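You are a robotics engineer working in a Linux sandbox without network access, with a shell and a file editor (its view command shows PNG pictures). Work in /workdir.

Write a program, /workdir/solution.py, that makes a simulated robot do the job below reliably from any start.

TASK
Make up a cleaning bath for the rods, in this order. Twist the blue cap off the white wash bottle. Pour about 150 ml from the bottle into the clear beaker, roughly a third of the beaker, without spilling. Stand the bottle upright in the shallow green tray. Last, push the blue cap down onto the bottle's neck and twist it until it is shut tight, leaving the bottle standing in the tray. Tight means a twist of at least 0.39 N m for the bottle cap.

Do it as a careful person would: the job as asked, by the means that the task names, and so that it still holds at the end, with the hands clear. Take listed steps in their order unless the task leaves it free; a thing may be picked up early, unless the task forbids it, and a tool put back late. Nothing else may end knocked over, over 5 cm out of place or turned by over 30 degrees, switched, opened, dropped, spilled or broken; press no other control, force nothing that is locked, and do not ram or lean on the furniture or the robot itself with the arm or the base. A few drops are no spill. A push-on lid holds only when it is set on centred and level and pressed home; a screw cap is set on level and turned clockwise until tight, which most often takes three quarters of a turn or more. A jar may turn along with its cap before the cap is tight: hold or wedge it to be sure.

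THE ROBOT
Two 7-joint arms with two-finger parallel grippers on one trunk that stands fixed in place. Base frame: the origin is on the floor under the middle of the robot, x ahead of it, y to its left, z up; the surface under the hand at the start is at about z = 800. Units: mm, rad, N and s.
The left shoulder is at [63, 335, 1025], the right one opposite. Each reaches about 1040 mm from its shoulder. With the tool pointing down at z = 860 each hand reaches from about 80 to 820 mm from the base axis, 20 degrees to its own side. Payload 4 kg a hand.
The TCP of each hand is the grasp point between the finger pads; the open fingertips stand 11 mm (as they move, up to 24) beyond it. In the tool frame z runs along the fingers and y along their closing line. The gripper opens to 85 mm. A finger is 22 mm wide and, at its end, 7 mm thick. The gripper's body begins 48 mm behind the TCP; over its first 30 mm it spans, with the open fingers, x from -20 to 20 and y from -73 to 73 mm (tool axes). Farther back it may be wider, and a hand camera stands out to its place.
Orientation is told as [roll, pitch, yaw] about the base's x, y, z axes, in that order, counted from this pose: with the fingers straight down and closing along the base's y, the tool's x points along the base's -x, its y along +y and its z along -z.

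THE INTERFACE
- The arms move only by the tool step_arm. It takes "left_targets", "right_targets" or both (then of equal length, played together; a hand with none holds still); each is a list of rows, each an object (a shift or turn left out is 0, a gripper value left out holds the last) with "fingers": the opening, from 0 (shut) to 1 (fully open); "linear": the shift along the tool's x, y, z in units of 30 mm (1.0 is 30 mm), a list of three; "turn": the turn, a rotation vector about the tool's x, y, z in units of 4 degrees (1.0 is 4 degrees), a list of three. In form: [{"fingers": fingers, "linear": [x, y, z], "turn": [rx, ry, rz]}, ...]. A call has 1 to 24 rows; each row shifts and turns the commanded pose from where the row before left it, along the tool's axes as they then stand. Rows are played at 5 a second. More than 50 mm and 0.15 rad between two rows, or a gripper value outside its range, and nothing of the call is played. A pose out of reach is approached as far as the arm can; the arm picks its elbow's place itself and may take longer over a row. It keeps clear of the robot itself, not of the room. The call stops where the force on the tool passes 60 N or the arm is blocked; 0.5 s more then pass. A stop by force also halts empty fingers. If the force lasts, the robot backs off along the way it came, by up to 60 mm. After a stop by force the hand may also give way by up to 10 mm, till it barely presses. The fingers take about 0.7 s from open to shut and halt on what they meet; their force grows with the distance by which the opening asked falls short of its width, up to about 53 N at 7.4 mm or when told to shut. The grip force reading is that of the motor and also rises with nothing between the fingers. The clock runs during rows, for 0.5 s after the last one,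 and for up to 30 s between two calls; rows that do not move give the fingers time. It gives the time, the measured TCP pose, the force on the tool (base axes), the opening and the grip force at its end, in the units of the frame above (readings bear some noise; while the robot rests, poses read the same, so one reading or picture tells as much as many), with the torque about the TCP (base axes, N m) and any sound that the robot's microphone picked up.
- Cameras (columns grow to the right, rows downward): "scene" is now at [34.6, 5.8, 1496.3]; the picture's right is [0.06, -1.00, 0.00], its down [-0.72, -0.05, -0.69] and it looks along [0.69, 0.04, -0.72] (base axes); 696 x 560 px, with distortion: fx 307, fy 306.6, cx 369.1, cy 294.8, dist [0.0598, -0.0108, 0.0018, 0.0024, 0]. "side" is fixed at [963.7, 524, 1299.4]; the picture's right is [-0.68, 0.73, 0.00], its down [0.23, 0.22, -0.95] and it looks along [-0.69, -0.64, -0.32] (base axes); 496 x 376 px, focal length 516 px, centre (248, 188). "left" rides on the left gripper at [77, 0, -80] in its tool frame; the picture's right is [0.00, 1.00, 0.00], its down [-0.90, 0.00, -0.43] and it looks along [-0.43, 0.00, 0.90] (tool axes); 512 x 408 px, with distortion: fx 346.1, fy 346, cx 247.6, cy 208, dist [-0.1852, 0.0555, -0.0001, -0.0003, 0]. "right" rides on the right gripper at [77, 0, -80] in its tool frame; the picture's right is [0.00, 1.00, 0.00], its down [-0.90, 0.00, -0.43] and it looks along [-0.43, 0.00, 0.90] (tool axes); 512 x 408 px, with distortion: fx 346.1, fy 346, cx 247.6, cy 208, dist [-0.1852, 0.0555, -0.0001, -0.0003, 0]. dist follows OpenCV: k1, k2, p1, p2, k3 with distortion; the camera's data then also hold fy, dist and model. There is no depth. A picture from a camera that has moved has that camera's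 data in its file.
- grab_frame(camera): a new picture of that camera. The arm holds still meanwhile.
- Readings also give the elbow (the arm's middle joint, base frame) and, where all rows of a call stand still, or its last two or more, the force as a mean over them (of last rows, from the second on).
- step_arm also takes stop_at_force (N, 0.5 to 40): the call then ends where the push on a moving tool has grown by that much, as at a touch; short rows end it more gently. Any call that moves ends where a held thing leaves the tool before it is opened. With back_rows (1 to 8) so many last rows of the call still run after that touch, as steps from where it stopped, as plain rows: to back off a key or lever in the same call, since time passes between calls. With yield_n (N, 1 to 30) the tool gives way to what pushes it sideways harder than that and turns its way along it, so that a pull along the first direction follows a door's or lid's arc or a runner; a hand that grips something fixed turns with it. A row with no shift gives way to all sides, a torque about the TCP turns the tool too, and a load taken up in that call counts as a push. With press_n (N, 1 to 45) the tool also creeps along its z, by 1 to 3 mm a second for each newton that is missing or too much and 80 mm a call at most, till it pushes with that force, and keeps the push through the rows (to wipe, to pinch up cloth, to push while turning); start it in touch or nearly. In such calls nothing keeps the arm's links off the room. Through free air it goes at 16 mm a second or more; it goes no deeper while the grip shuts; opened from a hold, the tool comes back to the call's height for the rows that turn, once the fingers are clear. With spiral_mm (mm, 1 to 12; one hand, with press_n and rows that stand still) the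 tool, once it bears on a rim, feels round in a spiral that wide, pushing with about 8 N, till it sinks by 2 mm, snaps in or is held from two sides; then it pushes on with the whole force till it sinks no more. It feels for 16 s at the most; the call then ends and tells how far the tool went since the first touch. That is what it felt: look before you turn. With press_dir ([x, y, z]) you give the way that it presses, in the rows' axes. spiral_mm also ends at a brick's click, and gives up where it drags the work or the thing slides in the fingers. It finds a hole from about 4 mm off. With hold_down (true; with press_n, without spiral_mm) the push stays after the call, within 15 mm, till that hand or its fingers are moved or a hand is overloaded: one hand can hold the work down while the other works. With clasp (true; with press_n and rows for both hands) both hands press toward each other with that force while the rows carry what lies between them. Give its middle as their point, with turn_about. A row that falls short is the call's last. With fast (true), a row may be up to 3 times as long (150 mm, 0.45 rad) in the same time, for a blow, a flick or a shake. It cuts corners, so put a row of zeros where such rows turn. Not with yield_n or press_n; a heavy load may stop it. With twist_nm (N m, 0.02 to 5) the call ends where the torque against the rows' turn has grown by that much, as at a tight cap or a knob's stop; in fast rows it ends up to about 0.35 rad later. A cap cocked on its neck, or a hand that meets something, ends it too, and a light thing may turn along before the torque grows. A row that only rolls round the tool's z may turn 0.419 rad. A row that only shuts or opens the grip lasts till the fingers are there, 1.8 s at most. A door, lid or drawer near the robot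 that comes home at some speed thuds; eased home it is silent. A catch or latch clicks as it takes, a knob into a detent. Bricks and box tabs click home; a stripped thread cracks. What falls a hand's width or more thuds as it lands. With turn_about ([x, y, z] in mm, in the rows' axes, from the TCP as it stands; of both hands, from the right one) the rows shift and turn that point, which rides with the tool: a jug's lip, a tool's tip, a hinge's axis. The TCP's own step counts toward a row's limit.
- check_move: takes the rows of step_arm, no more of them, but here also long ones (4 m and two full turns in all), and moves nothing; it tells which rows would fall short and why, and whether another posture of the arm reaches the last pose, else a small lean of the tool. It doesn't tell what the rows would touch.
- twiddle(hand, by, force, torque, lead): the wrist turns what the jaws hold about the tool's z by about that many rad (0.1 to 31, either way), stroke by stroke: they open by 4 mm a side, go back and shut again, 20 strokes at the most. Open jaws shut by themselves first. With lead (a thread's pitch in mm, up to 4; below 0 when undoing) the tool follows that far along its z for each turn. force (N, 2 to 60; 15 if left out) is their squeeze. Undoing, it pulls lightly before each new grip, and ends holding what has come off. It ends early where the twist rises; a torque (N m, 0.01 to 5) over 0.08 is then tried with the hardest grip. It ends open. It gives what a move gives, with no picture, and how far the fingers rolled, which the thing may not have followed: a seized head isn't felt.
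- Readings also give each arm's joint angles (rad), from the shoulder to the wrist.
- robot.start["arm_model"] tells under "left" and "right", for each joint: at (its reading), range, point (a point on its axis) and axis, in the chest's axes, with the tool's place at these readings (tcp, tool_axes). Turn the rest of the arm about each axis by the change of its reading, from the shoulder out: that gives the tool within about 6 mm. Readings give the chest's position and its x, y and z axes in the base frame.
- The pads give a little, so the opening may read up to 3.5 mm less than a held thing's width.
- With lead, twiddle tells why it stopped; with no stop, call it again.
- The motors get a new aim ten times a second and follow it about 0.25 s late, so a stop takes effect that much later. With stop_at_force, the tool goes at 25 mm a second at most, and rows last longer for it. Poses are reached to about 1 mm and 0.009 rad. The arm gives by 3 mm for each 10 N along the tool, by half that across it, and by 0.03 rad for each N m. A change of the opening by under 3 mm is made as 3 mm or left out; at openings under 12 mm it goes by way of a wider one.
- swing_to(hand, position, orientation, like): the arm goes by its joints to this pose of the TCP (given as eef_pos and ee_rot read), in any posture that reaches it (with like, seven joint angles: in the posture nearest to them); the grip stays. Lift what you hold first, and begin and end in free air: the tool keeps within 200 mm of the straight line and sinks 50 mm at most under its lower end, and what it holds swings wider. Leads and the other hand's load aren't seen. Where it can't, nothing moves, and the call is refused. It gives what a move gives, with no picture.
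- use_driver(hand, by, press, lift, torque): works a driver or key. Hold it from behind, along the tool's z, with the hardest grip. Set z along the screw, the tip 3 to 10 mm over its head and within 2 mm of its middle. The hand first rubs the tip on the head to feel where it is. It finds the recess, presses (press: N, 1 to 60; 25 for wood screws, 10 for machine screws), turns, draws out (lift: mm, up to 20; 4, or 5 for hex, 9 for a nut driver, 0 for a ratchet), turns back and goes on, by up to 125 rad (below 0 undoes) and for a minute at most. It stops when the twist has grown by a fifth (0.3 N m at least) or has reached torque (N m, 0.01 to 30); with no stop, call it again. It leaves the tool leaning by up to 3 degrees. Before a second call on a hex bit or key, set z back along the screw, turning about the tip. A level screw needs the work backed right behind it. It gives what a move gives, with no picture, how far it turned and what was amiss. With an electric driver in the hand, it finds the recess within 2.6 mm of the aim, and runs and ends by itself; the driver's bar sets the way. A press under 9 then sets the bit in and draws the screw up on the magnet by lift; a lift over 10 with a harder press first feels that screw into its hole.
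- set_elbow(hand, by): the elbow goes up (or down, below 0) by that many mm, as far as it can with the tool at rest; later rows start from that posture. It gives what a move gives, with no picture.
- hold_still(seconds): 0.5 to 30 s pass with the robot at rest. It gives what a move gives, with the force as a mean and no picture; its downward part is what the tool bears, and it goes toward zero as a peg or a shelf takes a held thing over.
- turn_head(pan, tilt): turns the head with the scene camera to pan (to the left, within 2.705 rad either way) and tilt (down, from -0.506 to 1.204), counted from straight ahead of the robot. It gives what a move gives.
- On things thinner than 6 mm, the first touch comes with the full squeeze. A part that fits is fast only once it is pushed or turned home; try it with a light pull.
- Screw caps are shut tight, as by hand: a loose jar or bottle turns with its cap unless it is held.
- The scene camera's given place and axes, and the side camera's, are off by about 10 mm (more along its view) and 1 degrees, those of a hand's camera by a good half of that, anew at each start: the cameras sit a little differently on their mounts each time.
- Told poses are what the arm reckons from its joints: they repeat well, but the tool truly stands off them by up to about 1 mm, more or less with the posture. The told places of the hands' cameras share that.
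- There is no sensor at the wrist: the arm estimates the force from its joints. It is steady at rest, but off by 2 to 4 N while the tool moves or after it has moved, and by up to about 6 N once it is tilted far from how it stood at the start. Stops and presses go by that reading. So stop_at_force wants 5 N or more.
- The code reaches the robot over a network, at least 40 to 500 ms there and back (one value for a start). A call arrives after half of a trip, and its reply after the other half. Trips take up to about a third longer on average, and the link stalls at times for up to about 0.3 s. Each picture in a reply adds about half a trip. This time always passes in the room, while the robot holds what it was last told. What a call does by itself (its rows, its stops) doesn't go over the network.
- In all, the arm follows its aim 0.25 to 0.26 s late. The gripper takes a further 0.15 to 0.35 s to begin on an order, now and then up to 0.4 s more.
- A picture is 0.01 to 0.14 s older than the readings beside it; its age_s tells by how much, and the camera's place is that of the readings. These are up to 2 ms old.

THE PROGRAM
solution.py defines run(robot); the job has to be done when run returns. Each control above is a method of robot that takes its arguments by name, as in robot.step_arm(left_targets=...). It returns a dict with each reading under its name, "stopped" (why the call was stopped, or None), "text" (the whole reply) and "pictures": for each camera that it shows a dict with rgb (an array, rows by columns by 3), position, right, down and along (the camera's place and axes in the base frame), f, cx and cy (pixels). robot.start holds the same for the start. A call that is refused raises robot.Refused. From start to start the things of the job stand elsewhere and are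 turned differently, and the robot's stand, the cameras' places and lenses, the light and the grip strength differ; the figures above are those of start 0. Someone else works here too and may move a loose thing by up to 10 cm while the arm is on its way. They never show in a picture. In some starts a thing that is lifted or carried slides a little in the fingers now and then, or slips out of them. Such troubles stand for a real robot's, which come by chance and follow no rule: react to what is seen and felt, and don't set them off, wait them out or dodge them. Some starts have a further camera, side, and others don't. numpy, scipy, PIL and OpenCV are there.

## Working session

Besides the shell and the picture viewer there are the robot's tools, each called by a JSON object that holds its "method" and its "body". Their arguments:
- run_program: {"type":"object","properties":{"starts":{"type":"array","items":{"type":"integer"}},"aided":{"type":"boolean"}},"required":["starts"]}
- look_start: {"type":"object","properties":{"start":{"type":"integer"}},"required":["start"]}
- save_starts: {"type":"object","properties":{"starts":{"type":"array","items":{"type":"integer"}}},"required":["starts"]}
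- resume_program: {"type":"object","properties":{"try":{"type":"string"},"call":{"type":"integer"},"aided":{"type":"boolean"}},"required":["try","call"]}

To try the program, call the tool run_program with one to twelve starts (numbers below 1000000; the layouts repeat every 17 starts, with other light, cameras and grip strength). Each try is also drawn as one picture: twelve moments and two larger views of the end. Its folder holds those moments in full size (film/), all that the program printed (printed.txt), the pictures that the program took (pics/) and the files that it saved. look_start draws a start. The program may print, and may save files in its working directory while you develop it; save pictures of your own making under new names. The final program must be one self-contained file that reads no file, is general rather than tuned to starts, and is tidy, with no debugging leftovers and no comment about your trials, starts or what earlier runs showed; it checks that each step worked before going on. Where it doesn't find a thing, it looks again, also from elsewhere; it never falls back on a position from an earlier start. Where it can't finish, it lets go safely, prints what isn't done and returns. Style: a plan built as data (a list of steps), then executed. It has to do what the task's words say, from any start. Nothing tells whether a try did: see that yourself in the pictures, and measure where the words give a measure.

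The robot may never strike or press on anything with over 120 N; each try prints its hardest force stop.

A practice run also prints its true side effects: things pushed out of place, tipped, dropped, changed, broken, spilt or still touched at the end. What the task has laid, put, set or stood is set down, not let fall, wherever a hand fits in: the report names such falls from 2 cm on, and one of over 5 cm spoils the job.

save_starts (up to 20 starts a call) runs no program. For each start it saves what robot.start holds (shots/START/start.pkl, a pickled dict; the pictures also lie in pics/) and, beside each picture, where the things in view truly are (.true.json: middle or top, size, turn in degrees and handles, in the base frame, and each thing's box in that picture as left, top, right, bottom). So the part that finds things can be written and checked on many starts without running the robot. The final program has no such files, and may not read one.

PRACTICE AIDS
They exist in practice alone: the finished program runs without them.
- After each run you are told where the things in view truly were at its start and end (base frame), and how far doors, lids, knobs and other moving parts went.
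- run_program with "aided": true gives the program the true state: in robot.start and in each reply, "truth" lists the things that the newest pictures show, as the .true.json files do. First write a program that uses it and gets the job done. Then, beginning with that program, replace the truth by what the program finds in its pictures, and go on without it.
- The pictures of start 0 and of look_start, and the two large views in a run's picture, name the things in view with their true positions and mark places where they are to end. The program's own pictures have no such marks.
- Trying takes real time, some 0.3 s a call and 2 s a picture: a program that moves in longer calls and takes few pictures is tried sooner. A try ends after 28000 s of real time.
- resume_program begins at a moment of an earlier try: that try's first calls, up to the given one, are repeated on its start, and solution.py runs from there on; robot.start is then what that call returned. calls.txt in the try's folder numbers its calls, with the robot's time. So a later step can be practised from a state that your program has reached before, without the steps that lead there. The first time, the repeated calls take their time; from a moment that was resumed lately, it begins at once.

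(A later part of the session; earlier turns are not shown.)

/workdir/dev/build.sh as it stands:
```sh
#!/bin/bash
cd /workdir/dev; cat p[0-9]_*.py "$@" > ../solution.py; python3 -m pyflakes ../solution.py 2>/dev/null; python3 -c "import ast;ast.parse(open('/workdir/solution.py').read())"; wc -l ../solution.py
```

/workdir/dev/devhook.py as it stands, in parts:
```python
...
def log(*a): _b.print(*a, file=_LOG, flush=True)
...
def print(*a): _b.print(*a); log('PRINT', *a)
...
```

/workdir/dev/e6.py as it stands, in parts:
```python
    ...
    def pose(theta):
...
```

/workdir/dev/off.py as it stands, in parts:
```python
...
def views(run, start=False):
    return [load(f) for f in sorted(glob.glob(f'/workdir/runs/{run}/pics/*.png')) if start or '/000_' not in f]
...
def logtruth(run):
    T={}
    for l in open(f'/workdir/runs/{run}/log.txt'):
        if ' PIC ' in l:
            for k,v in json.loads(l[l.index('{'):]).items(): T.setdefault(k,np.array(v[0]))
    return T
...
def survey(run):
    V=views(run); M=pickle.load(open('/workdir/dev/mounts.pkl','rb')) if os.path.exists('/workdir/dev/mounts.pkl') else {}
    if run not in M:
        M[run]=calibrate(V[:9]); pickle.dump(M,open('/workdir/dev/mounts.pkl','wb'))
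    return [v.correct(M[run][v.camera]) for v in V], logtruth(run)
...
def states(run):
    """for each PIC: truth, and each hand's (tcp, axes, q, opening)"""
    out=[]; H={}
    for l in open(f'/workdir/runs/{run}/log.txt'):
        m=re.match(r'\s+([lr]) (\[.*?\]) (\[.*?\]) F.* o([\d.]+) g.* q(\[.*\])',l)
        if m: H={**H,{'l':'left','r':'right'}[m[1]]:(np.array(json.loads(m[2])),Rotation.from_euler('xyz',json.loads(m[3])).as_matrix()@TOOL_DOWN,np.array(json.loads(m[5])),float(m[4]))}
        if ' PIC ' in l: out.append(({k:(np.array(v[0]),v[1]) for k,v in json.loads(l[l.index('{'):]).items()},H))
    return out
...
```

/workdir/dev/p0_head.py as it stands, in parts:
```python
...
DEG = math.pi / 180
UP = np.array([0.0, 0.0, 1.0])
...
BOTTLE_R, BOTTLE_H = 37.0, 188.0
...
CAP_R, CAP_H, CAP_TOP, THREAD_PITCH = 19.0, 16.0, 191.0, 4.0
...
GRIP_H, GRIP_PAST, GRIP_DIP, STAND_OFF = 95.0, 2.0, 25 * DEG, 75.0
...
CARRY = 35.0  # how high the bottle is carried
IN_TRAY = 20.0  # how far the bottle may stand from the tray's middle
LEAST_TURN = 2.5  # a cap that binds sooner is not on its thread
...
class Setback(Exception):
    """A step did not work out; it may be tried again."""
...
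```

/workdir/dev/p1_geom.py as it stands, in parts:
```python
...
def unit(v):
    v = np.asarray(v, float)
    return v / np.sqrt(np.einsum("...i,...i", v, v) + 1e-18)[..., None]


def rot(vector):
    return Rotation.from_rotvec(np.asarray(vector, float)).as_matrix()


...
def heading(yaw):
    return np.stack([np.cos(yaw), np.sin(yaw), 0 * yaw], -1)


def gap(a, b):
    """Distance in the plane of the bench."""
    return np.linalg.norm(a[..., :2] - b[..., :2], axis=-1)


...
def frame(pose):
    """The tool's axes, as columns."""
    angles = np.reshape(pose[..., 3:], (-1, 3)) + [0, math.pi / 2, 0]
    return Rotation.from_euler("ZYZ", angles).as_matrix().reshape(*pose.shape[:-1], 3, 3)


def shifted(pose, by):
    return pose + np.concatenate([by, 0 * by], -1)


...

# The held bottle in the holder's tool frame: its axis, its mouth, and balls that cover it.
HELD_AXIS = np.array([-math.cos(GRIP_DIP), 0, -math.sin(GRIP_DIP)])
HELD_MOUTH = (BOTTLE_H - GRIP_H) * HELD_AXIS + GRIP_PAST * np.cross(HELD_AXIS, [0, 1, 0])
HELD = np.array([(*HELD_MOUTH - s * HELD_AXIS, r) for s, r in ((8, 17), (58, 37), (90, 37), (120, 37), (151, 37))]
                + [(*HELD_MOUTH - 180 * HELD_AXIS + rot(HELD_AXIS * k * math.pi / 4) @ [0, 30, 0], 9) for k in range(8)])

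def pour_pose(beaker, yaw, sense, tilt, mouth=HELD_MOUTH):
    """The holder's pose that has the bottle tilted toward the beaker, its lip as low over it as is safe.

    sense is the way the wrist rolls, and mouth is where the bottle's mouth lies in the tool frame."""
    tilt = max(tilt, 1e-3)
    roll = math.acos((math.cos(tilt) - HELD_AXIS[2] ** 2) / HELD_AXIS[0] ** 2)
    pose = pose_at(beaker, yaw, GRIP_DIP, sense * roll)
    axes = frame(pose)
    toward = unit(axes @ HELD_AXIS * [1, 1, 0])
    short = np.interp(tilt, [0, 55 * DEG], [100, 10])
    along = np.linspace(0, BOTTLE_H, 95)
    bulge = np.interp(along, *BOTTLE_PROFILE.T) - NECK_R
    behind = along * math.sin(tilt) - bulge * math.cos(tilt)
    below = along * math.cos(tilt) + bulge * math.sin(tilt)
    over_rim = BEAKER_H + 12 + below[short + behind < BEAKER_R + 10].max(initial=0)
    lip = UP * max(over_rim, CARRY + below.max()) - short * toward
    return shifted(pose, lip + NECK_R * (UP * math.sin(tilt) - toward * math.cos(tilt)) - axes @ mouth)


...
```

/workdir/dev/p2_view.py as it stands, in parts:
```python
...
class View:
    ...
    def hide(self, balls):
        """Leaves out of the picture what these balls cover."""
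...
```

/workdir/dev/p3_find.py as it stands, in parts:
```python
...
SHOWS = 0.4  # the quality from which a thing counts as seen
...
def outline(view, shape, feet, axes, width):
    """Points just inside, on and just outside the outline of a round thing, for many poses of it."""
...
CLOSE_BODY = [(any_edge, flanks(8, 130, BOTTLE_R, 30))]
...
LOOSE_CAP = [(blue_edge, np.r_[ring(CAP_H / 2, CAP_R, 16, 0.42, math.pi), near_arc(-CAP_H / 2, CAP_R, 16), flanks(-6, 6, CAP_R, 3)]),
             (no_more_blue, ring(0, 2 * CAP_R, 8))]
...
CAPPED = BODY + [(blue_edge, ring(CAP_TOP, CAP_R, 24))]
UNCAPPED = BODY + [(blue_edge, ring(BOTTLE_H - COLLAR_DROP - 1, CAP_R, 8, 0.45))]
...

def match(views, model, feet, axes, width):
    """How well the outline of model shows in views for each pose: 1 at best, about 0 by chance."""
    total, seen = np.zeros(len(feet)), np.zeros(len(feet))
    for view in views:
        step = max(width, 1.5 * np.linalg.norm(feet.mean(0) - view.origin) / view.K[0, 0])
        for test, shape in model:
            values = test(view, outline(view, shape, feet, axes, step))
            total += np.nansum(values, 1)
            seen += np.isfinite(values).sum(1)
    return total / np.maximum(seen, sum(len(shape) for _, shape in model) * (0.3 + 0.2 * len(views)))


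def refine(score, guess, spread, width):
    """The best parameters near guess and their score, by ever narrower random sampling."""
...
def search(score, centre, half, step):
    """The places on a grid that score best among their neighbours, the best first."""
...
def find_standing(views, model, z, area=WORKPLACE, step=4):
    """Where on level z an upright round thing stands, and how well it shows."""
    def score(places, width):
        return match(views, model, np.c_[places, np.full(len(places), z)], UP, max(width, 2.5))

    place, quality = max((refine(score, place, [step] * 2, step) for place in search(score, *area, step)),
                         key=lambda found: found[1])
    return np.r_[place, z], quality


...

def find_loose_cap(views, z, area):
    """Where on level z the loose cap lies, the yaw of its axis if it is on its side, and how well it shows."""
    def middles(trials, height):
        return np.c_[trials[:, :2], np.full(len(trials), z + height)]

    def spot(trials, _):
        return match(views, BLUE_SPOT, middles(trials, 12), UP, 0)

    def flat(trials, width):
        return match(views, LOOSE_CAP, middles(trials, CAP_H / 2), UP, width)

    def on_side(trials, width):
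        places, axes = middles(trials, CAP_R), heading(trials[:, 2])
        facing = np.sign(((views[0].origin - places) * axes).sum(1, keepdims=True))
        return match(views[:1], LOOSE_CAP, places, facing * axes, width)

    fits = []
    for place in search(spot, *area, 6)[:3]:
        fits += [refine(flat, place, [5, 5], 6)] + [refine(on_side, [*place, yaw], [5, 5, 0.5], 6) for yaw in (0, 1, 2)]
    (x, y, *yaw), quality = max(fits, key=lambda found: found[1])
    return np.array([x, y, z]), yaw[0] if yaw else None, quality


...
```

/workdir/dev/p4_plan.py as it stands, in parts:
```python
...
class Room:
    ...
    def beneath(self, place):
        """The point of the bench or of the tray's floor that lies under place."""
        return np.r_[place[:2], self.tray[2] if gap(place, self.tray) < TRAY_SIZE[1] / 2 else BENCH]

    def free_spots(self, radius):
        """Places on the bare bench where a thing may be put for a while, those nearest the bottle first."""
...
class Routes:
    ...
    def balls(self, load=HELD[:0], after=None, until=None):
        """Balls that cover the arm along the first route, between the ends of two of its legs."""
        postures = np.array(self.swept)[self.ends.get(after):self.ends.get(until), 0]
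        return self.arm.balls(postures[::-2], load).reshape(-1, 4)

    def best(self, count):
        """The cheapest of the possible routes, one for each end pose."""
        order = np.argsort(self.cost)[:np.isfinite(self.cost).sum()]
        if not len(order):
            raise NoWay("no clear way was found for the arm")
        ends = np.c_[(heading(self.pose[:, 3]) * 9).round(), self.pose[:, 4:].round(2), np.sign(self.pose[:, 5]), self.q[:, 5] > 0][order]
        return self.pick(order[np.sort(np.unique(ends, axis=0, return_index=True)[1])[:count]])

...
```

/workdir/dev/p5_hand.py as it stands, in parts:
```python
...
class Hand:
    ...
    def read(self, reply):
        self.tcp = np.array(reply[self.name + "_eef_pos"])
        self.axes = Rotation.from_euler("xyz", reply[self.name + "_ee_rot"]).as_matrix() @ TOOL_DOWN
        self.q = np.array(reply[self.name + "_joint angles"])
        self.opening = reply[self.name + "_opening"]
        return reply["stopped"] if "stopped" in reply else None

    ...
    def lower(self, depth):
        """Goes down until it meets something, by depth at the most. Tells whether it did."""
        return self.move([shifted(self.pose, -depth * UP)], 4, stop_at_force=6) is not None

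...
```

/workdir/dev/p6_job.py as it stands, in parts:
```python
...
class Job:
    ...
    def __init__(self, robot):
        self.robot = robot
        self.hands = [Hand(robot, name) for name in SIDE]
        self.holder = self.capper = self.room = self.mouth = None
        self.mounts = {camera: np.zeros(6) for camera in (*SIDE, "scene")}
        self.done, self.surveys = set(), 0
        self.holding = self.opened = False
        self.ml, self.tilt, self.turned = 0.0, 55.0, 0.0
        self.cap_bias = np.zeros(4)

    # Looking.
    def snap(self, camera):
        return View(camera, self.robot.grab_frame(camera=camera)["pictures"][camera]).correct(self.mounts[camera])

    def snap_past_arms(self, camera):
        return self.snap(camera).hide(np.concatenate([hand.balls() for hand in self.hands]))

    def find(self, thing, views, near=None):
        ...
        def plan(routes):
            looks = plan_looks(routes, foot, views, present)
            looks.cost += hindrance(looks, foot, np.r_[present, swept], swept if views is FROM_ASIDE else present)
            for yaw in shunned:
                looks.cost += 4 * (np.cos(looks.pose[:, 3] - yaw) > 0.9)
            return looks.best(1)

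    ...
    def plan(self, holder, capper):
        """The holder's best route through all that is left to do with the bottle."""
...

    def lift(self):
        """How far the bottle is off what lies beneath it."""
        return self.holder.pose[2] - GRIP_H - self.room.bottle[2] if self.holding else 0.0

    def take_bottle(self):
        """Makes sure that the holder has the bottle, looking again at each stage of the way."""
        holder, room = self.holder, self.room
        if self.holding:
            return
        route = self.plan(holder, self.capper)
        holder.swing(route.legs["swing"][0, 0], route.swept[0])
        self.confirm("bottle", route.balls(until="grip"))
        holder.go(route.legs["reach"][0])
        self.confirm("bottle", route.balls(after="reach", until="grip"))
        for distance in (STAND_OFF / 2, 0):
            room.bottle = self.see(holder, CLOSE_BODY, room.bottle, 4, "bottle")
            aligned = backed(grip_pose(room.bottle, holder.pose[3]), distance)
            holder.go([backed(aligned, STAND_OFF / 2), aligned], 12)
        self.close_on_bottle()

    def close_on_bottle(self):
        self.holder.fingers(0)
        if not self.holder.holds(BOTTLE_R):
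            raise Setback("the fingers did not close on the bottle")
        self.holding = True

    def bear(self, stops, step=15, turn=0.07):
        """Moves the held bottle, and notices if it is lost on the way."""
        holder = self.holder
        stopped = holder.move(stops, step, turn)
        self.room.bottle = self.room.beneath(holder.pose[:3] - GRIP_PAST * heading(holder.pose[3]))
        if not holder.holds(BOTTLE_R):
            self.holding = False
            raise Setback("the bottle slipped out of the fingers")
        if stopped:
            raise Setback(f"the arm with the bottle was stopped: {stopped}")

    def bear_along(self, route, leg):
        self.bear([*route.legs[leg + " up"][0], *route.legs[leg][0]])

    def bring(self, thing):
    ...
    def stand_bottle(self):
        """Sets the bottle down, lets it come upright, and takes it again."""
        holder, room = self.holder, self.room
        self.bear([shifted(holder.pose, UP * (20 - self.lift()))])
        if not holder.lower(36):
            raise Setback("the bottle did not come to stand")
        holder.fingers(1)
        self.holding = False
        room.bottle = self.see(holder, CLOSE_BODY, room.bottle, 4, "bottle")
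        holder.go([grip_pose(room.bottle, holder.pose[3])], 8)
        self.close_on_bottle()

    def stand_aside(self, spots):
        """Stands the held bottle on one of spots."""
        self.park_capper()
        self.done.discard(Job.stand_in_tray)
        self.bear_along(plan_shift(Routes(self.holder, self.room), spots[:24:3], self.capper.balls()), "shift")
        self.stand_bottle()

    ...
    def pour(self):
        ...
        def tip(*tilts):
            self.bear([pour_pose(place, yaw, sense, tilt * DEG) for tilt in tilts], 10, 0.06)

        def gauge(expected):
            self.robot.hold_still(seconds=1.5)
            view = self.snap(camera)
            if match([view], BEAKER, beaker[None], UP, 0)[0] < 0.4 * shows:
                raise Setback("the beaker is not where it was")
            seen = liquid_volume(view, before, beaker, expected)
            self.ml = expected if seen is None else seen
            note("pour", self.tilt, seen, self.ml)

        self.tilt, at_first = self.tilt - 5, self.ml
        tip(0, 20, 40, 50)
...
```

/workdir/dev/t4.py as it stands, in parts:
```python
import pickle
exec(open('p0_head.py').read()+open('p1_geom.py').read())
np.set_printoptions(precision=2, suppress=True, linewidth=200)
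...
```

```bash
cd /workdir/dev; python3 - <<'E'
s=open('p3_find.py').read()
s=s.replace("""        places, axes = middles(trials, CAP_R), heading(trials[:, 2])
        facing = np.sign(((views[0].origin - places) * axes).sum(1, keepdims=True))
        return match(views[:1], LOOSE_CAP, places, facing * axes, width)
""","""        return match(views, LOOSE_CAP, middles(trials, CAP_R), heading(trials[:, 2]), width, either_end=True)
""")
s=s.replace("def match(views, model, feet, axes, width):","def match(views, model, feet, axes, width, either_end=False):")
s=s.replace("""        for test, shape in model:
            values = test(view, outline(view, shape, feet, axes, step))
""","""        facing = np.sign(((view.origin - feet) * axes).sum(1, keepdims=True)) if either_end else 1
        for test, shape in model:
            values = test(view, outline(view, shape, feet, facing * axes, step))
""")
s=s.replace('''def find_loose_cap(''','''def find_slide(own_view, other_view, model, tcp, axes, last):
    """How the held bottle has slid, if the views show it clearly to be otherwise than last.

    The holding hand's camera sees the flanks from close by; the other one sees the two ends."""
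    def score(view, shape, slides, width):
        mouths, upward = held_bottle(slides)
        fit = match([view], shape, tcp + (mouths - BOTTLE_H * upward) @ axes.T, upward @ axes.T, width)
        return fit - np.abs(slides - last) @ [0.003, 0.005, 0.5]

    slide, quality = refine(lambda slides, width: score(own_view, CLOSE_BODY, slides, width), last, [0, 9, 0.05], 7)
    slides = (slide if quality > SHOWS else last) + np.arange(-50, 15)[:, None] * [1, 0, 0]
    note("slide", slides[score(other_view, model, slides, 2.5).argmax()], quality, score(other_view, model, slides, 2.5).max())
    return slides[score(other_view, model, slides, 2.5).argmax()]


def find_loose_cap(''')
open('p3_find.py','w').write(s)

s=open('p1_geom.py').read()
a=s.index("# The held bottle in the holder's tool frame"); b=s.index("HELD = np.array")
s=s[:a]+'''def held_bottle(slide):
    """The mouth and the axis of the held bottle in the holder's tool frame.

    slide is how far it has gone along its axis, out of the fingers, and into an outward lean."""
    along, out, lean = np.moveaxis(slide, -1, 0)[..., None]
    upward, outward = np.array([[-1, 0, 0], [0, 0, 1]]) @ rot([0, GRIP_DIP, 0])
    axis = upward * np.cos(lean) + outward * np.sin(lean)
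    return (BOTTLE_H - GRIP_H + along) * axis + (out - GRIP_PAST) * outward, axis


# The same for a bottle just taken, and balls that cover it.
HELD_MOUTH, HELD_AXIS = held_bottle(np.zeros(3))
'''+s[b:]
s=s.replace("def pour_pose(beaker, yaw, sense, tilt, mouth=HELD_MOUTH):","def pour_pose(beaker, yaw, sense, tilt, mouth=HELD_MOUTH):")
open('p1_geom.py','w').write(s)
E
cat > t39.py <<'E'
def note(*a): pass
exec(open('/workdir/dev/off.py').read())
A=np.array([-math.cos(GRIP_DIP), 0, -math.sin(GRIP_DIP)]); print(HELD_AXIS,A,HELD_MOUTH,(BOTTLE_H - GRIP_H) * A + GRIP_PAST * np.cross(A, [0, 1, 0]))
for run in sys.argv[1:]:
    V,_=survey(run); s=run
    for k,(v,(T,H)) in enumerate(zip(V,states(run))):
        if v.camera in H and 'bottle' in T and k<50:
            tcp,ax,q,o=H[v.camera]; foot=T['bottle'][0]-94*UP
            if abs(tcp[2]-foot[2]-95)<3 and gap(tcp,foot)<8:
                outw=unit(ax[:,2]*[1,1,0]); true=(foot-tcp)@outw+2
                for o,l in ((0,0),(10,0),(22,0),(0,.1),(10,-.1)):
                    ax2=ax@rot([0,l,0]); e=find_slide(v,v,UNCAPPED,tcp-o*outw,ax2,np.zeros(3))
                    s+=f' {e[1]-true-o:.1f}/{e[2]:.2f}'
                s+=' |'
    print(s)
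E
python3 t39.py 021_start0 021_start17 021_start37 021_start38 020_start35 020_start39
```

```text
[-0.91  0.   -0.42] [-0.91  0.   -0.42] [-83.44   0.   -41.12] [-83.44   0.   -41.12]
021_start0 -0.4/0.00 -3.7/-0.04 -0.4/0.00 -0.3/-0.09 -5.2/0.03 |
021_start17 0.1/-0.00 -0.9/-0.00 -0.9/-0.00 1.8/-0.06 -0.8/0.09 |
021_start37 0.7/0.01 0.1/0.04 -1.1/0.00 2.6/-0.04 -4.6/0.03 | 0.0/-0.00 -1.1/0.00 0.8/0.01 1.4/-0.05 -0.0/0.10 |
021_start38 -1.4/0.00 -1.4/0.00 -1.4/0.00 -0.6/-0.08 -0.2/0.08 | -0.1/0.00 -10.1/0.00 -1.3/0.01 1.1/-0.05 -9.5/0.01 |
020_start35 0.8/0.02 1.1/0.03 1.1/0.03 1.1/-0.07 -1.3/0.06 | -0.4/0.01 -11.4/0.00 -0.4/-0.00 -0.8/-0.04 -0.9/0.08 |
020_start39
```

```bash
cd /workdir/dev; python3 - <<'E'
s=open('p3_find.py').read()
a=s.index("    def score(view, shape, slides, width):"); b=s.index("def find_loose_cap")
s=s[:a]+'''    def best(view, shape, slides, width):
        mouths, upward = held_bottle(slides)
        fit = match([view], shape, tcp + (mouths - BOTTLE_H * upward) @ axes.T, upward @ axes.T, width)
        fit -= np.abs(slides - last) @ [0.003, 0.005, 0.5]
        note("slide", slides[fit.argmax()], fit.max())
        return slides[fit.argmax()]

    slides = np.array(list(itertools.product(last[:1], range(-10, 32), np.linspace(-0.2, 0.2, 41))))
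    _, out, lean = best(own_view, CLOSE_BODY, slides, 0.8)
    return best(other_view, model, np.array([(along, out, lean) for along in range(-50, 15)]), 2.5)


'''+s[b:]
s=s.replace('"""How the held bottle has slid, if the views show it clearly to be otherwise than last.','"""How the held bottle has slid: as last, unless the views clearly show otherwise.')
open('p3_find.py','w').write(s)
E
sed -i 's/abs(tcp\[2\]-foot\[2\]-95)<3 and gap(tcp,foot)<8/abs(tcp[2]-foot[2]-95)<5 and gap(tcp,foot)<8/' t39.py; python3 t39.py 021_start0 021_start17 021_start37 021_start38 020_start35 012_start36 012_start40 011_start22 011_start23
```

```text
[-0.91  0.   -0.42] [-0.91  0.   -0.42] [-83.44   0.   -41.12] [-83.44   0.   -41.12]
021_start0 -0.4/0.01 -0.4/0.01 -0.4/0.01 -0.4/-0.09 -4.4/0.05 |
021_start17 -0.6/0.00 -1.6/-0.01 -1.6/-0.01 -0.6/-0.11 -0.6/0.10 | -0.2/0.01 -0.2/0.01 -0.2/0.01 1.8/-0.04 1.8/0.15 |
021_start37 1.0/0.00 1.0/0.00 1.0/0.00 2.0/-0.06 -0.0/0.09 | -0.0/0.00 -0.0/-0.01 -0.0/0.00 1.0/-0.07 -0.0/0.10 |
021_start38 -2.1/-0.01 -2.1/-0.01 -2.1/-0.01 -0.1/-0.07 -3.1/0.07 | -1.1/0.00 -1.1/0.00 -1.1/0.00 -1.1/-0.10 -9.1/0.00 |
020_start35 -0.1/0.00 -0.1/0.00 0.9/0.03 0.9/-0.07 -0.1/0.10 | -1.4/0.00 -1.4/0.00 -1.4/0.00 -1.4/-0.09 -1.4/0.09 |
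012_start36 -0.1/0.00 -0.1/0.00 -0.1/0.00 -0.1/-0.08 -0.1/0.11 |
012_start40 -0.4/0.00 -0.4/0.00 -0.4/0.00 -1.4/-0.11 -1.4/0.08 | -0.0/0.02 -0.0/0.02 -0.0/0.02 -0.0/-0.08 -2.0/0.08 |
011_start22 0.2/0.02 0.2/0.02 0.2/0.02 0.2/-0.08 -0.8/0.10 |
011_start23 -0.2/0.00 -0.2/0.00 -0.2/0.00 -0.2/-0.10 -0.2/0.10 | -0.2/0.05 -0.2/0.05 -0.2/0.02 -0.2/-0.04 -1.2/0.08 |
```

```bash
cd /workdir; grep -v "PIC\|NOTE level\|NOTE pour\|hold_still" runs/021_start0/log.txt | tail -22 | cut -c1-200; grep "PIC" runs/021_start0/log.txt | awk '{print $3,$4,$6,$7,$8,$9,$11,$12}' | sed -n '44,80p' | tr -d '[],' | paste - - - 
```

```text
171 step_arm 330.1 {'left_targets': 19}    
      l [484.9, 135.7, 926.4] [1.052, -0.539, -3.121] F[-0.7, 1.2, -1.7] Tz0.11 o70.0 g45.4 q[-0.26, 0.85, -0.18, 1.64, -0.9, 1.37, 0.3]
172 step_arm 334.5 {'left_targets': 18}    
      l [461.0, 107.6, 959.2] [1.082, 0.41, 2.674] F[-3.1, 1.5, -0.4] Tz0.31 o70.0 g45.0 q[-0.38, 0.78, -0.43, 1.74, -0.83, 1.22, 1.24]
175 step_arm 338.4 {'left_targets': 1}    
      l [457.9, 106.8, 960.7] [1.077, 0.45, 2.648] F[-1.2, 1.0, -1.4] Tz0.09 o70.0 g45.7 q[-0.39, 0.78, -0.44, 1.74, -0.82, 1.22, 1.29]
178 step_arm 346.8 {'left_targets': 24}    
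      l [496.3, 138.8, 933.8] [0.921, -0.791, -2.907] F[-1.7, -0.5, -1.3] Tz0.16 o70.0 g45.9 q[-0.24, 0.85, -0.13, 1.6, -0.92, 1.41, -0.01]
179 step_arm 350.1 {'left_targets': 12}    
      l [510.6, 151.4, 932.3] [0.003, -1.134, -1.836] F[-0.5, 2.3, 2.4] Tz0.17 o70.0 g45.8 q[-0.17, 0.87, 0.01, 1.54, -0.97, 1.52, -0.65]
PRINT Setback in 'pour 150 ml into the beaker': the bottle gave too little
180 step_arm 356.0 {'right_targets': 24}    
      r [411.9, -296.8, 1166.0] [-0.003, -0.065, -1.374] F[1.6, -0.6, 1.2] Tz0.11 o60.0 g0.1 q[-0.76, 0.25, -1.19, 1.35, 0.29, 1.71, 1.38]
181 step_arm 357.2 {'right_targets': 2}    
      r [421.9, -330.6, 1172.3] [-0.005, -0.002, -1.567] F[1.9, -0.5, 0.4] Tz0.04 o60.0 g0.0 q[-0.83, 0.26, -1.13, 1.3, 0.24, 1.73, 1.32]
182 step_arm 359.9 {'left_targets': 8}    
      l [568.5, 168.7, 932.3] [0.002, -1.131, -1.311] F[-0.6, -0.4, 2.6] Tz0.12 o70.0 g44.4 q[-0.23, 0.75, 0.02, 1.85, -1.35, 1.2, -0.59]
183 step_arm 360.9 {'left_targets': 1}    
      l [569.2, 168.6, 931.4] [0.007, -1.154, -1.321] F[-4.2, 3.0, 28.1] Tz0.11 o70.0 g45.2 q[-0.24, 0.77, 0.01, 1.84, -1.36, 1.22, -0.57]
PRINT Setback in 'put the bottle down': the arm with the bottle was stopped: the arm fell short of its aim
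PRINT Not done: pour 150 ml into the beaker; stand the bottle in the tray; push the cap onto the neck; twist the cap tight; take the hands clear
cpu 53.314995929
44 right 515.0 65.0 894.0 1 425.0 145.0	45 scene 515.0 65.0 894.0 1 425.0 145.0	46 right 515.0 65.0 894.0 1 425.0 145.0
47 scene 515.0 65.0 894.0 1 425.0 145.0	48 right 515.0 65.0 894.0 1 425.0 145.0	49 scene 515.0 65.0 894.0 1 425.0 145.0
50 right 515.0 65.0 894.0 1 425.0 145.0	51 scene 515.0 65.0 894.0 1 425.0 145.0	52 right 515.0 65.0 894.0 1 425.0 145.0
53 scene 515.0 65.0 894.0 1 425.0 145.0	54 right 515.0 66.0 894.0 1 425.0 145.0	55 scene 515.0 66.0 894.0 1 425.0 145.0
56 right 515.0 66.0 894.0 1 425.0 145.0	57 scene 515.0 66.0 894.0 1 425.0 145.0	58 right 515.0 66.0 894.0 1 425.0 145.0
59 scene 515.0 66.0 894.0 1 425.0 145.0	60 right 515.0 66.0 894.0 1 425.0 145.0	61 scene 515.0 66.0 894.0 1 425.0 145.0
62 right 407.0 108.0 894.0 0 399.0 183.0	63 scene 407.0 108.0 894.0 0 399.0 183.0	64 right 407.0 108.0 894.0 0 399.0 183.0
65 scene 407.0 108.0 894.0 0 399.0 183.0	66 right 407.0 108.0 894.0 0 399.0 183.0	67 scene 407.0 108.0 894.0 0 399.0 183.0
68 right 505.0 131.0 894.0 0 399.0 184.0	69 scene 505.0 131.0 894.0 0 399.0 184.0	70 right 505.0 131.0 894.0 0 399.0 184.0
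71 right 475.0 66.0 956.0 101 399.0 184.0	72 right 471.0 65.0 959.0 103 399.0 184.0	
```

```bash
cd /workdir; W=100 ./lg 021_start0 | sed -n '33,60p' | grep -v plan; ./pic 021_start0 4 0.6 44 46 48 50 52 54 56 58
```

```text
 pour 103.66 83.47 83.47
PRINT Setback in 'pour 150 ml into the beaker': the bottle gave too little
 find beaker [424.9 144.16 800. ] 0.67
 find beaker [524.96 69.98 800. ] 0.58
 find beaker [519.79 67.6 800. ] 0.65
PRINT Setback in 'pour 150 ml into the beaker': the beaker has been moved
 find beaker [425.07 144.48 800. ] 0.64
 find beaker [425.09 144.54 800. ] 0.72
PRINT Setback in 'pour 150 ml into the beaker': the beaker has been moved
 find beaker [424.95 144.64 800. ] 0.67
 find beaker [524.43 71.46 800. ] 0.59
 find beaker [520.39 70.25 800. ] 0.59
PRINT Setback in 'pour 150 ml into the beaker': the beaker has been moved
 find beaker [523.98 71.87 800. ] 0.57
 find beaker [398.98 184.16 800. ] 0.7
 find beaker [398.91 183.51 800. ] 0.68
PRINT Setback in 'pour 150 ml into the beaker': the beaker has been moved
 find beaker [399.45 183.33 800. ] 0.66
 find beaker [399.08 183.71 800. ] 0.7
 beaker [399.92 184.31 800. ] 0.51
 pour 100.65 None 83.47
 pour 102.65 None 83.47
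PRINT Setback in 'pour 150 ml into the beaker': the bottle gave too little
```

View /workdir/pics/m.png

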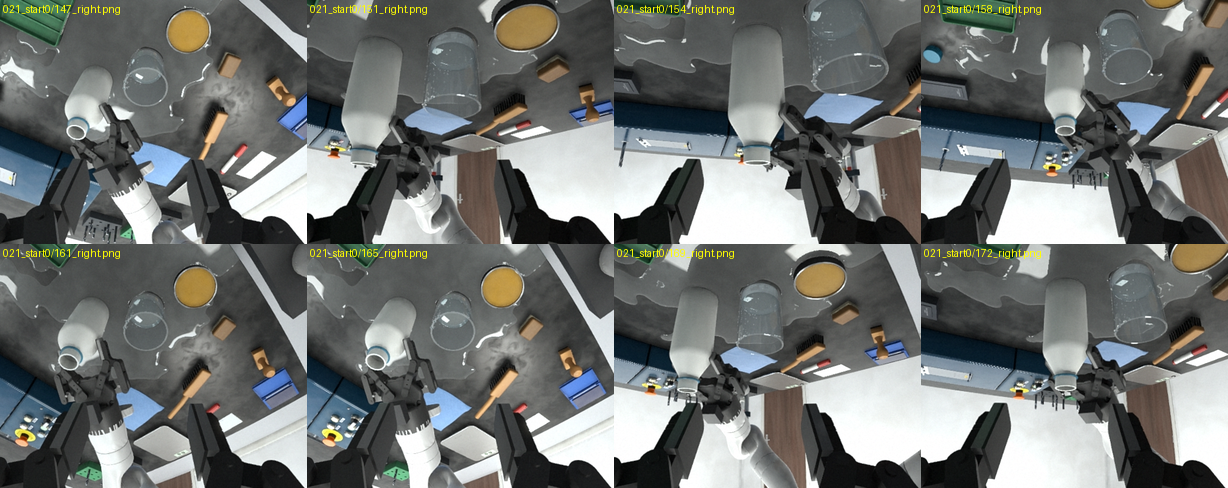

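```bash
cd /workdir/dev; python3 - <<'E'
s=open('p3_find.py').read()
s=s.replace('''    """Where on level z an upright round thing stands, and how well it shows."""''','''    """Where on level z an upright round thing stands, most likely in the area's middle, and how well it shows."""''')
s=s.replace('''for place in search(score, *area, step)),
                         key=lambda found: found[1])''','''for place in search(score, *area, step)),
                         key=lambda found: found[1] + 0.15 * (math.dist(found[0], area[0][:2]) < 10))''')
open('p3_find.py','w').write(s)

s=open('p6_job.py').read()
def rep(a,b,n=1):
    global s
    assert s.count(a)>=1,a
    s=s.replace(a,b)
rep("        self.cap_bias = np.zeros(4)\n","        self.slide, self.cap_bias = np.zeros(3), np.zeros(4)\n")
rep('''    def snap_past_arms(self, camera):
        return self.snap(camera).hide(np.concatenate([hand.balls() for hand in self.hands]))
''','''    def past_arms(self, view):
        return view.hide(np.concatenate([hand.balls() for hand in self.hands]))
''')
import re
s=re.sub(r"self\.snap_past_arms\(([^()]*)\)",r"self.past_arms(self.snap(\1))",s)
rep('''    def lift(self):
        """How far the bottle is off what lies beneath it."""
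        return self.holder.pose[2] - GRIP_H - self.room.bottle[2] if self.holding else 0.0
''','''    def held_foot(self):
        mouth, axis = held_bottle(self.slide)
        return self.holder.pose[:3] + frame(self.holder.pose) @ (mouth - BOTTLE_H * axis)

    def lift(self):
        """How far the bottle is off what lies beneath it."""
        return self.held_foot()[2] - self.room.bottle[2] if self.holding else 0.0

    def see_slide(self, view):
        """Sees how the bottle sits in the fingers by now, with the help of the capper's view."""
        holder, model = self.holder, UNCAPPED if self.opened else CAPPED
        self.slide = find_slide(self.snap(holder.name), self.past_arms(view), model, holder.tcp, holder.axes, self.slide)
        self.room.bottle = self.room.beneath(self.held_foot())

    def held_badly(self):
        return (np.abs(self.slide) > MOST_SLIDE).any()
''')
rep('''        if self.holding:
            return
        route = self.plan(holder, self.capper)
''','''        if self.holding and self.held_badly():
            self.stand_bottle() if self.lift() < 6 else self.stand_aside(room.free_spots(BOTTLE_R))
        if self.holding:
            return
        route = self.plan(holder, self.capper)
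''')
rep('"""Makes sure that the holder has the bottle, looking again at each stage of the way."""','"""Makes sure that the holder has a good grip on the bottle, looking again at each stage of the way."""')
rep('''        self.holding = True

    def bear(''','''        self.holding, self.slide = True, np.zeros(3)

    def bear(''')
rep("self.room.bottle = self.room.beneath(holder.pose[:3] - GRIP_PAST * heading(holder.pose[3]))","self.room.bottle = self.room.beneath(self.held_foot())")
rep('''        self.bear([*route.legs[leg + " up"][0], *route.legs[leg][0]])
''','''        """Lifts and carries the bottle along a leg of route, with a look at the grip after each stretch."""
        middle, *end = route.legs[leg][0]
        for stops in (route.legs[leg + " up"][0], [middle], end):
            held_well = not self.held_badly()
            self.bear([shifted(stop, -self.slide[0] * UP) for stop in stops])
            self.see_slide(self.snap(self.capper.name))
            if held_well and self.held_badly():
                raise Setback("the bottle has slid in the fingers")
''')
rep('''        self.bear([shifted(holder.pose, UP * (20 - self.lift()))])
        if not holder.lower(36):
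''','''        if not any(holder.lower(self.lift() + 16) and self.lift() < 12 for _ in range(2)):
''')
rep("self.bear([pour_pose(place, yaw, sense, tilt * DEG) for tilt in tilts], 10, 0.06)","self.bear([pour_pose(place, yaw, sense, tilt * DEG, held_bottle(self.slide)[0]) for tilt in tilts], 10, 0.06)")
rep('''            note("pour", self.tilt, seen, self.ml)
''','''            note("pour", self.tilt, seen, self.ml)
            self.see_slide(view)
''')
open('p6_job.py','w').write(s)
s=open('p0_head.py').read()
s=s.replace("IN_TRAY = 20.0","MOST_SLIDE = np.array([18.0, 9.0, 0.12])  # beyond this the bottle is set down and taken anew\nIN_TRAY = 20.0")
open('p0_head.py','w').write(s)
E
./build.sh devhook.py; sed -i "s/NOTE level'/NOTE level\\\\|NOTE slide'/" ../lg
cat > ../sl <<'E'
#!/usr/bin/env python3
# slide estimates against truth
import sys
sys.argv=[sys.argv[0]]+sys.argv[1:]
exec(open('/workdir/dev/off.py').read())
for run in sys.argv[1:]:
    ST=states(run); n=0; k=0; s=run
    for l in open(f'/workdir/runs/{run}/log.txt'):
        if ' PIC ' in l: n+=1; cam=l.split()[3]
        if 'NOTE slide' in l:
            k+=1
            if k%2: continue
            T,H=ST[n-1]; tcp,ax,q,o=H[cam]; e=[float(x) for x in l[l.index('[')+1:l.index(']')].split()]
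            if 'bottle' not in T: T=ST[n-2][0]
            if 'bottle' not in T: s+=' ?'; continue
            c=(T['bottle'][0]-tcp)@ax; outw=np.cross([0,1,0],HELD_AXIS)
            s+=f" [{T['bottle'][1]}:{c@HELD_AXIS+1:.0f},{c@outw+2:.0f}>{e[0]:.0f},{e[1]:.0f},{e[2]/DEG:.0f}]"
    print(s)
E
chmod +x ../sl
```

```text
1597 ../solution.py
```

{"method": "run_program", "body": {"starts": [0,41,42], "aided": true}}

```text
start 0: the program ran to its end; ended at 151 s after 108 calls; force stops 0; side effects: wash bottle is still touched; picture: runs/022_start0/film.png
truly, at the start (base frame, mm): tool wash bottle middle [663.0, 4.0, 894.0], turned 134.0 degrees; cleaning beaker middle [425.0, 145.0, 855.0], turned -22.0 degrees; green rod tray top [423.0, -112.0, 804.0], turned -90.0 degrees; carbide rod blank middle [419.0, -376.0, 894.0], turned -180.0 degrees; carbide rod blank middle [335.0, -376.0, 894.0], turned -180.0 degrees; carbide rod blank middle [335.0, -418.0, 894.0], turned -110.0 degrees; oil felt tin middle [316.0, 180.0, 808.0], turned -180.0 degrees; carbide rod blank middle [335.0, -460.0, 894.0], turned -40.0 degrees; green rod tray middle [423.0, -112.0, 808.0], turned -90.0 degrees; bottle cap middle [663.0, 4.0, 983.0], turned 134.0 degrees; aluminium rod pallet middle [382.0, -418.0, 833.0], turned -180.0 degrees; felt oiling block middle [326.0, 300.0, 812.0], turned -165.0 degrees; ruby tipped master pin middle [275.0, -450.0, 852.0], turned -180.0 degrees; master pin stand middle [275.0, -450.0, 820.0], turned -180.0 degrees; bench brush middle [517.0, 397.0, 822.0], turned -160.0 degrees
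truly, at the end (base frame, mm): tool wash bottle middle [601.0, -111.0, 895.0], turned 141.0 degrees; cleaning beaker middle [425.0, 145.0, 855.0], turned -22.0 degrees; green rod tray top [423.0, -112.0, 804.0], turned -90.0 degrees; bottle cap middle [597.0, -114.0, 985.0], turned 141.0 degrees; steel setting block middle [682.0, -232.0, 811.0], turned -180.0 degrees; green rod tray middle [423.0, -112.0, 808.0], turned -90.0 degrees; carbide rod blank middle [419.0, -376.0, 894.0], turned -180.0 degrees; carbide rod blank middle [335.0, -376.0, 894.0], turned -180.0 degrees; carbide rod blank middle [335.0, -418.0, 894.0], turned -110.0 degrees; carbide rod blank middle [335.0, -460.0, 894.0], turned -40.0 degrees; demagnetiser lid middle [936.0, -127.0, 874.0], turned to -0.0 degrees (shut 0.0, open 105.0); aluminium rod pallet middle [382.0, -418.0, 833.0], turned -180.0 degrees; station power selector middle [838.0, 150.0, 895.0], turned to 60.0 degrees (shut 0.0, open 60.0); ruby tipped master pin middle [275.0, -450.0, 852.0], turned -180.0 degrees; fluted ball-nose rod middle [958.0, -261.0, 906.0], turned -180.0 degrees; demag button middle [889.0, 161.0, 882.0], slid to -0.0 (shut 0.0, open 4.0)
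truly, parts that move: station power selector turns from 0 (shut) to 60 (open) degrees: 60 at the start, 60 to 60 on the way, 60 at the end; station emergency stop slides from 0 (shut) to 6 (open) mm: 0 at the start, 0 to 0 on the way, 0 at the end; demagnetiser lid turns from 0 (shut) to 105 (open) degrees: -0 at the start, -0 to -0 on the way, -0 at the end; reset button slides from 0 (shut) to 4 (open) mm: -0 at the start, -0 to -0 on the way, -0 at the end; demag button slides from 0 (shut) to 4 (open) mm: -0 at the start, -0 to -0 on the way, -0 at the end; stop button slides from 0 (shut) to 4 (open) mm: -0 at the start, -0 to -0 on the way, -0 at the end; blow button slides from 0 (shut) to 4 (open) mm: -0 at the start, -0 to -0 on the way, -0 at the end
Setback in 'twist the cap off the bottle': the bottle has slid in the fingers
Setback in 'twist the cap off the bottle': the bottle did not come to stand
Setback in 'twist the cap off the bottle': the bottle did not come to stand
Setback in 'twist the cap off the bottle': the bottle did not come to stand
Setback in 'twist the cap off the bottle': the bottle did not come to stand
Setback in 'twist the cap off the bottle': the bottle did not come to stand
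Setback in 'put the bottle down': the bottle did not come to stand
Not done: twist the cap off the bottle; lay the cap aside; pour 150 ml into the beaker; stand the bottle in the tray; push the cap onto the neck; twist the cap tight; take the hands clear

start 41: the program ran to its end; ended at 157 s after 57 calls; force stops 0; side effects: wash bottle/cap is still touched; picture: runs/022_start41/film.png
truly, at the start (base frame, mm): tool wash bottle middle [559.0, -232.0, 894.0], turned 133.0 degrees; cleaning beaker middle [594.0, -85.0, 855.0], turned -115.0 degrees; green rod tray top [376.0, -158.0, 804.0], turned -175.0 degrees; carbide rod blank middle [469.0, -426.0, 894.0], turned -180.0 degrees; carbide rod blank middle [385.0, -426.0, 894.0], turned -180.0 degrees; carbide rod blank middle [385.0, -468.0, 894.0], turned -110.0 degrees; carbide rod blank middle [385.0, -510.0, 894.0], turned -40.0 degrees; bottle cap middle [559.0, -232.0, 983.0], turned 133.0 degrees; aluminium rod pallet middle [432.0, -468.0, 833.0], turned -180.0 degrees; ruby tipped master pin middle [325.0, -500.0, 852.0], turned -180.0 degrees; master pin stand middle [325.0, -500.0, 820.0], turned -180.0 degrees; green rod tray middle [376.0, -158.0, 808.0], turned -175.0 degrees; oil felt tin middle [330.0, -22.0, 808.0], turned -180.0 degrees; felt oiling block middle [340.0, 98.0, 812.0], turned -165.0 degrees; steel setting block middle [732.0, -282.0, 811.0], turned -180.0 degrees
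truly, at the end (base frame, mm): tool wash bottle middle [448.0, -5.0, 894.0], turned 135.0 degrees; cleaning beaker middle [594.0, -85.0, 855.0], turned -115.0 degrees; green rod tray top [376.0, -158.0, 804.0], turned -175.0 degrees; bottle cap middle [448.0, -5.0, 1040.0], turned -153.0 degrees; oil felt tin middle [330.0, -22.0, 808.0], turned -180.0 degrees; felt oiling block middle [340.0, 98.0, 812.0], turned -165.0 degrees; green rod tray middle [376.0, -158.0, 808.0], turned -175.0 degrees; bench brush middle [567.0, 347.0, 822.0], turned -160.0 degrees; steel setting block middle [732.0, -282.0, 811.0], turned -180.0 degrees; carbide rod blank middle [469.0, -426.0, 894.0], turned -180.0 degrees; carbide rod blank middle [385.0, -426.0, 894.0], turned -180.0 degrees; wiping cloth middle [758.0, 292.0, 801.0], its own corners [[834.0, 387.0, 802.0], [669.0, 368.0, 801.0], [684.0, 202.0, 801.0], [850.0, 220.0, 801.0]], 100% lying open
truly, parts that move: station power selector turns from 0 (shut) to 60 (open) degrees: 60 at the start, 60 to 60 on the way, 60 at the end; ink pad lid turns from 0 (shut) to 180 (open) degrees: 180 at the start, 180 to 180 on the way, 180 at the end; demagnetiser lid turns from 0 (shut) to 105 (open) degrees: -0 at the start, -0 to -0 on the way, -0 at the end
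Setback in 'lay the cap aside': no clear way was found for the arm
Setback in 'lay the cap aside': no clear way was found for the arm
Setback in 'lay the cap aside': no clear way was found for the arm
Setback in 'lay the cap aside': no clear way was found for the arm
Setback in 'lay the cap aside': no clear way was found for the arm
Setback in 'lay the cap aside': no clear way was found for the arm
Setback in 'put the cap down': no clear way was found for the arm
Setback in 'put the bottle down': no clear way was found for the arm
Not done: lay the cap aside; pour 150 ml into the beaker; stand the bottle in the tray; push the cap onto the neck; twist the cap tight; take the hands clear

start 42: the program ran to its end; ended at 129 s after 42 calls; force stops 0; side effects: wash bottle/cap is still touched; picture: runs/022_start42/film.png
truly, at the start (base frame, mm): tool wash bottle middle [475.0, 4.0, 894.0], turned -8.0 degrees; cleaning beaker middle [644.0, 136.0, 855.0], turned -61.0 degrees; green rod tray top [468.0, 153.0, 804.0], turned 93.0 degrees; bottle cap middle [475.0, 4.0, 983.0], turned -8.0 degrees; carbide rod blank middle [335.0, -326.0, 894.0], turned 180.0 degrees; carbide rod blank middle [419.0, -326.0, 894.0], turned 180.0 degrees; oil felt tin middle [280.0, 299.0, 808.0], turned 180.0 degrees; carbide rod blank middle [335.0, -368.0, 894.0], turned -110.0 degrees; green rod tray middle [468.0, 153.0, 808.0], turned 93.0 degrees
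truly, at the end (base frame, mm): tool wash bottle middle [474.0, 4.0, 894.0], turned -8.0 degrees; cleaning beaker middle [644.0, 136.0, 855.0], turned -61.0 degrees; green rod tray top [468.0, 153.0, 804.0], turned 93.0 degrees; bottle cap middle [474.0, 4.0, 1040.0], turned 64.0 degrees; green rod tray middle [468.0, 153.0, 808.0], turned 93.0 degrees; steel setting block middle [682.0, -182.0, 811.0], turned 180.0 degrees; carbide rod blank middle [419.0, -326.0, 894.0], turned 180.0 degrees; carbide rod blank middle [335.0, -326.0, 894.0], turned 180.0 degrees; oil felt tin middle [280.0, 299.0, 808.0], turned 180.0 degrees; aluminium rod pallet middle [382.0, -368.0, 833.0], turned 180.0 degrees; carbide rod blank middle [335.0, -368.0, 894.0], turned -110.0 degrees; station power selector middle [838.0, 200.0, 895.0], turned to 60.0 degrees (shut 0.0, open 60.0); bench brush middle [517.0, 447.0, 822.0], turned -160.0 degrees; carbide rod blank middle [335.0, -410.0, 894.0], turned -40.0 degrees
truly, parts that move: station power selector turns from 0 (shut) to 60 (open) degrees: 60 at the start, 60 to 60 on the way, 60 at the end; demag button slides from 0 (shut) to 4 (open) mm: -0 at the start, -0 to -0 on the way, -0 at the end; reset button slides from 0 (shut) to 4 (open) mm: -0 at the start, -0 to -0 on the way, -0 at the end
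Setback in 'lay the cap aside': no clear way was found for the arm
Setback in 'lay the cap aside': no clear way was found for the arm
Setback in 'lay the cap aside': no clear way was found for the arm
Setback in 'lay the cap aside': no clear way was found for the arm
Setback in 'lay the cap aside': no clear way was found for the arm
Setback in 'lay the cap aside': no clear way was found for the arm
Setback in 'put the cap down': no clear way was found for the arm
Setback in 'put the bottle down': no clear way was found for the arm
Not done: lay the cap aside; pour 150 ml into the beaker; stand the bottle in the tray; push the cap onto the neck; twist the cap tight; take the hands clear
```

```bash
cd /workdir; grep -v "PIC\|hold_still" runs/022_start0/log.txt | sed -n '44,72p' | cut -c1-175; ./sl 022_start0 022_start41; W=200 ./lg 022_start41 | grep "plan\|PRINT" | head -8;  W=200 ./lg 022_start42 | grep "plan\|PRINT" | head -6
```

```text
   NOTE plan left [5.09] {'shift': [570, -12, 930, 270], 'to beaker': [524, 85, 930, 240], 'to tray': [421, -115, 930, 240]}
   NOTE steer [ 614.4  -178.11 1130.89   -4.97    1.      0.  ] [0.1]
32 step_arm 78.0 {'right_targets': 5}    
      r [614.7, -177.3, 1131.5] [0.003, -0.571, 1.309] F[3.9, -1.8, 1.5] Tz0.29 o85.2 g0.1 q[0.22, 0.5, 0.45, 1.11, -0.78, 1.53, -1.64]
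33 step_arm 79.4 {'left_targets': 3}    
      l [663.0, 2.1, 929.9] [0.002, -1.131, -1.574] F[-1.4, 1.1, -4.8] Tz0.0 o70.8 g52.0 q[0.06, 1.0, -0.04, 1.22, -1.23, 1.24, -1.0]
   NOTE slide [0. 0. 0.] 0.86
   NOTE slide [-2.  0.  0.] 0.9
36 step_arm 82.0 {'left_targets': 4}    
      l [616.7, -4.7, 932.3] [0.002, -1.133, -1.575] F[-1.5, 1.0, -5.2] Tz0.14 o70.8 g52.6 q[0.06, 0.92, -0.07, 1.42, -1.26, 1.17, -0.88]
   NOTE slide [-2.  0.  0.] 0.85
   NOTE slide [0. 0. 0.] 0.81
39 step_arm 84.6 {'left_targets': 4}    
      l [571.3, -12.1, 933.7] [0.023, -1.136, -1.59] F[0.1, 2.8, 2.6] Tz0.24 o72.4 g53.3 q[0.06, 0.84, -0.1, 1.61, -1.32, 1.1, -0.76]
   NOTE slide [ 0.   13.   -0.07] 0.55
   NOTE slide [-20.    13.    -0.07] 0.41
PRINT Setback in 'twist the cap off the bottle': the bottle has slid in the fingers
42 step_arm 88.0 {'right_targets': 7}    
      r [419.6, -330.3, 1172.2] [-0.005, -0.002, 1.307] F[2.3, -1.9, -0.8] Tz-0.04 o85.2 g0.1 q[0.45, 0.11, 0.53, 1.35, -0.06, 1.69, -1.76]
43 step_arm 89.3 {'left_targets': 2}    
      l [569.8, -12.0, 949.8] [0.0, -1.129, -1.573] F[-2.0, 0.5, -4.5] Tz0.12 o72.4 g52.7 q[0.06, 0.81, -0.1, 1.6, -1.3, 1.12, -0.82]
   NOTE slide [-20.    14.    -0.06] 0.65
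   NOTE slide [-27.    14.    -0.06] 0.76
46 step_arm 91.4 {'left_targets': 2}    
      l [569.5, -27.6, 957.3] [0.002, -1.131, -1.574] F[-2.1, 1.3, -6.3] Tz0.33 o72.4 g53.0 q[0.09, 0.8, -0.1, 1.59, -1.31, 1.1, -0.84]
   NOTE slide [-27.    15.    -0.06] 0.66
   NOTE slide [-21.    15.    -0.06] 0.67
49 step_arm 93.7 {'left_targets': 2}    
      l [569.4, -42.7, 950.4] [0.0, -1.131, -1.572] F[-1.4, 1.4, -5.6] Tz0.24 o72.4 g52.4 q[0.11, 0.82, -0.11, 1.58, -1.33, 1.07, -0.84]
022_start0 [0:-1,0>-2,0,0] [0:-1,0>0,0,0] [4:-37,12>-20,13,-4] [4:-37,11>-27,14,-3] [4:-37,11>-21,15,-3] [4:-36,11>-21,15,-3] [3:-37,11>-21,13,-5] [3:-38,11>-24,12,-4] [3:-36,12>-23,13,-3] [4:-37,11>-20,15,-3] [4:-37,11>-22,15,-2] [4:-37,12>-22,15,-4] [4:-37,11>-22,15,-4] [4:-37,12>-22,13,-4] [4:-37,11>-25,13,-3] [4:-37,11>-25,14,-3] [4:-37,12>-21,14,-3] [4:-36,12>-21,14,-3] [3:-37,12>-21,13,-5] [3:-37,11>-21,13,-5] [3:-36,11>-22,13,-5]
022_start41 [0:-1,2>-2,2,-1] [1:-3,1>-2,2,-2] [1:-3,1>-5,1,-2]
 plan left [9.1] {'grip': [560, -237, 895, 300], 'to beaker': [477, -88, 930, 270], 'to tray': [375, -162, 930, 255]}
 plan right [7.17] {'grip': [559, -233, 895, 90], 'shift': [450, -8, 930, 90], 'to beaker': [481, -114, 930, 105], 'to tray': [375, -158, 930, 120]}
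 plan right [7.17] {'grip': [559, -233, 895, 90], 'shift': [450, -8, 930, 90], 'to beaker': [481, -114, 930, 105], 'to tray': [375, -158, 930, 120]}
 plan right [5.77] {'shift': [450, -8, 930, 90], 'to beaker': [481, -114, 930, 105], 'to tray': [375, -158, 930, 120]}
PRINT Setback in 'lay the cap aside': no clear way was found for the arm
PRINT Setback in 'lay the cap aside': no clear way was found for the arm
PRINT Setback in 'lay the cap aside': no clear way was found for the arm
PRINT Setback in 'lay the cap aside': no clear way was found for the arm
 plan left [6.62] {'grip': [475, 2, 895, 270], 'to beaker': [528, 134, 930, 270], 'to tray': [469, 151, 930, 270]}
 plan right [4.7] {'grip': [475, 6, 895, 90], 'to beaker': [543, 80, 930, 120], 'to tray': [468, 154, 930, 120]}
 plan right [4.7] {'grip': [475, 6, 895, 90], 'to beaker': [543, 80, 930, 120], 'to tray': [468, 154, 930, 120]}
 plan right [3.88] {'to beaker': [532, 108, 930, 105], 'to tray': [468, 155, 930, 105]}
PRINT Setback in 'lay the cap aside': no clear way was found for the arm
PRINT Setback in 'lay the cap aside': no clear way was found for the arm
```

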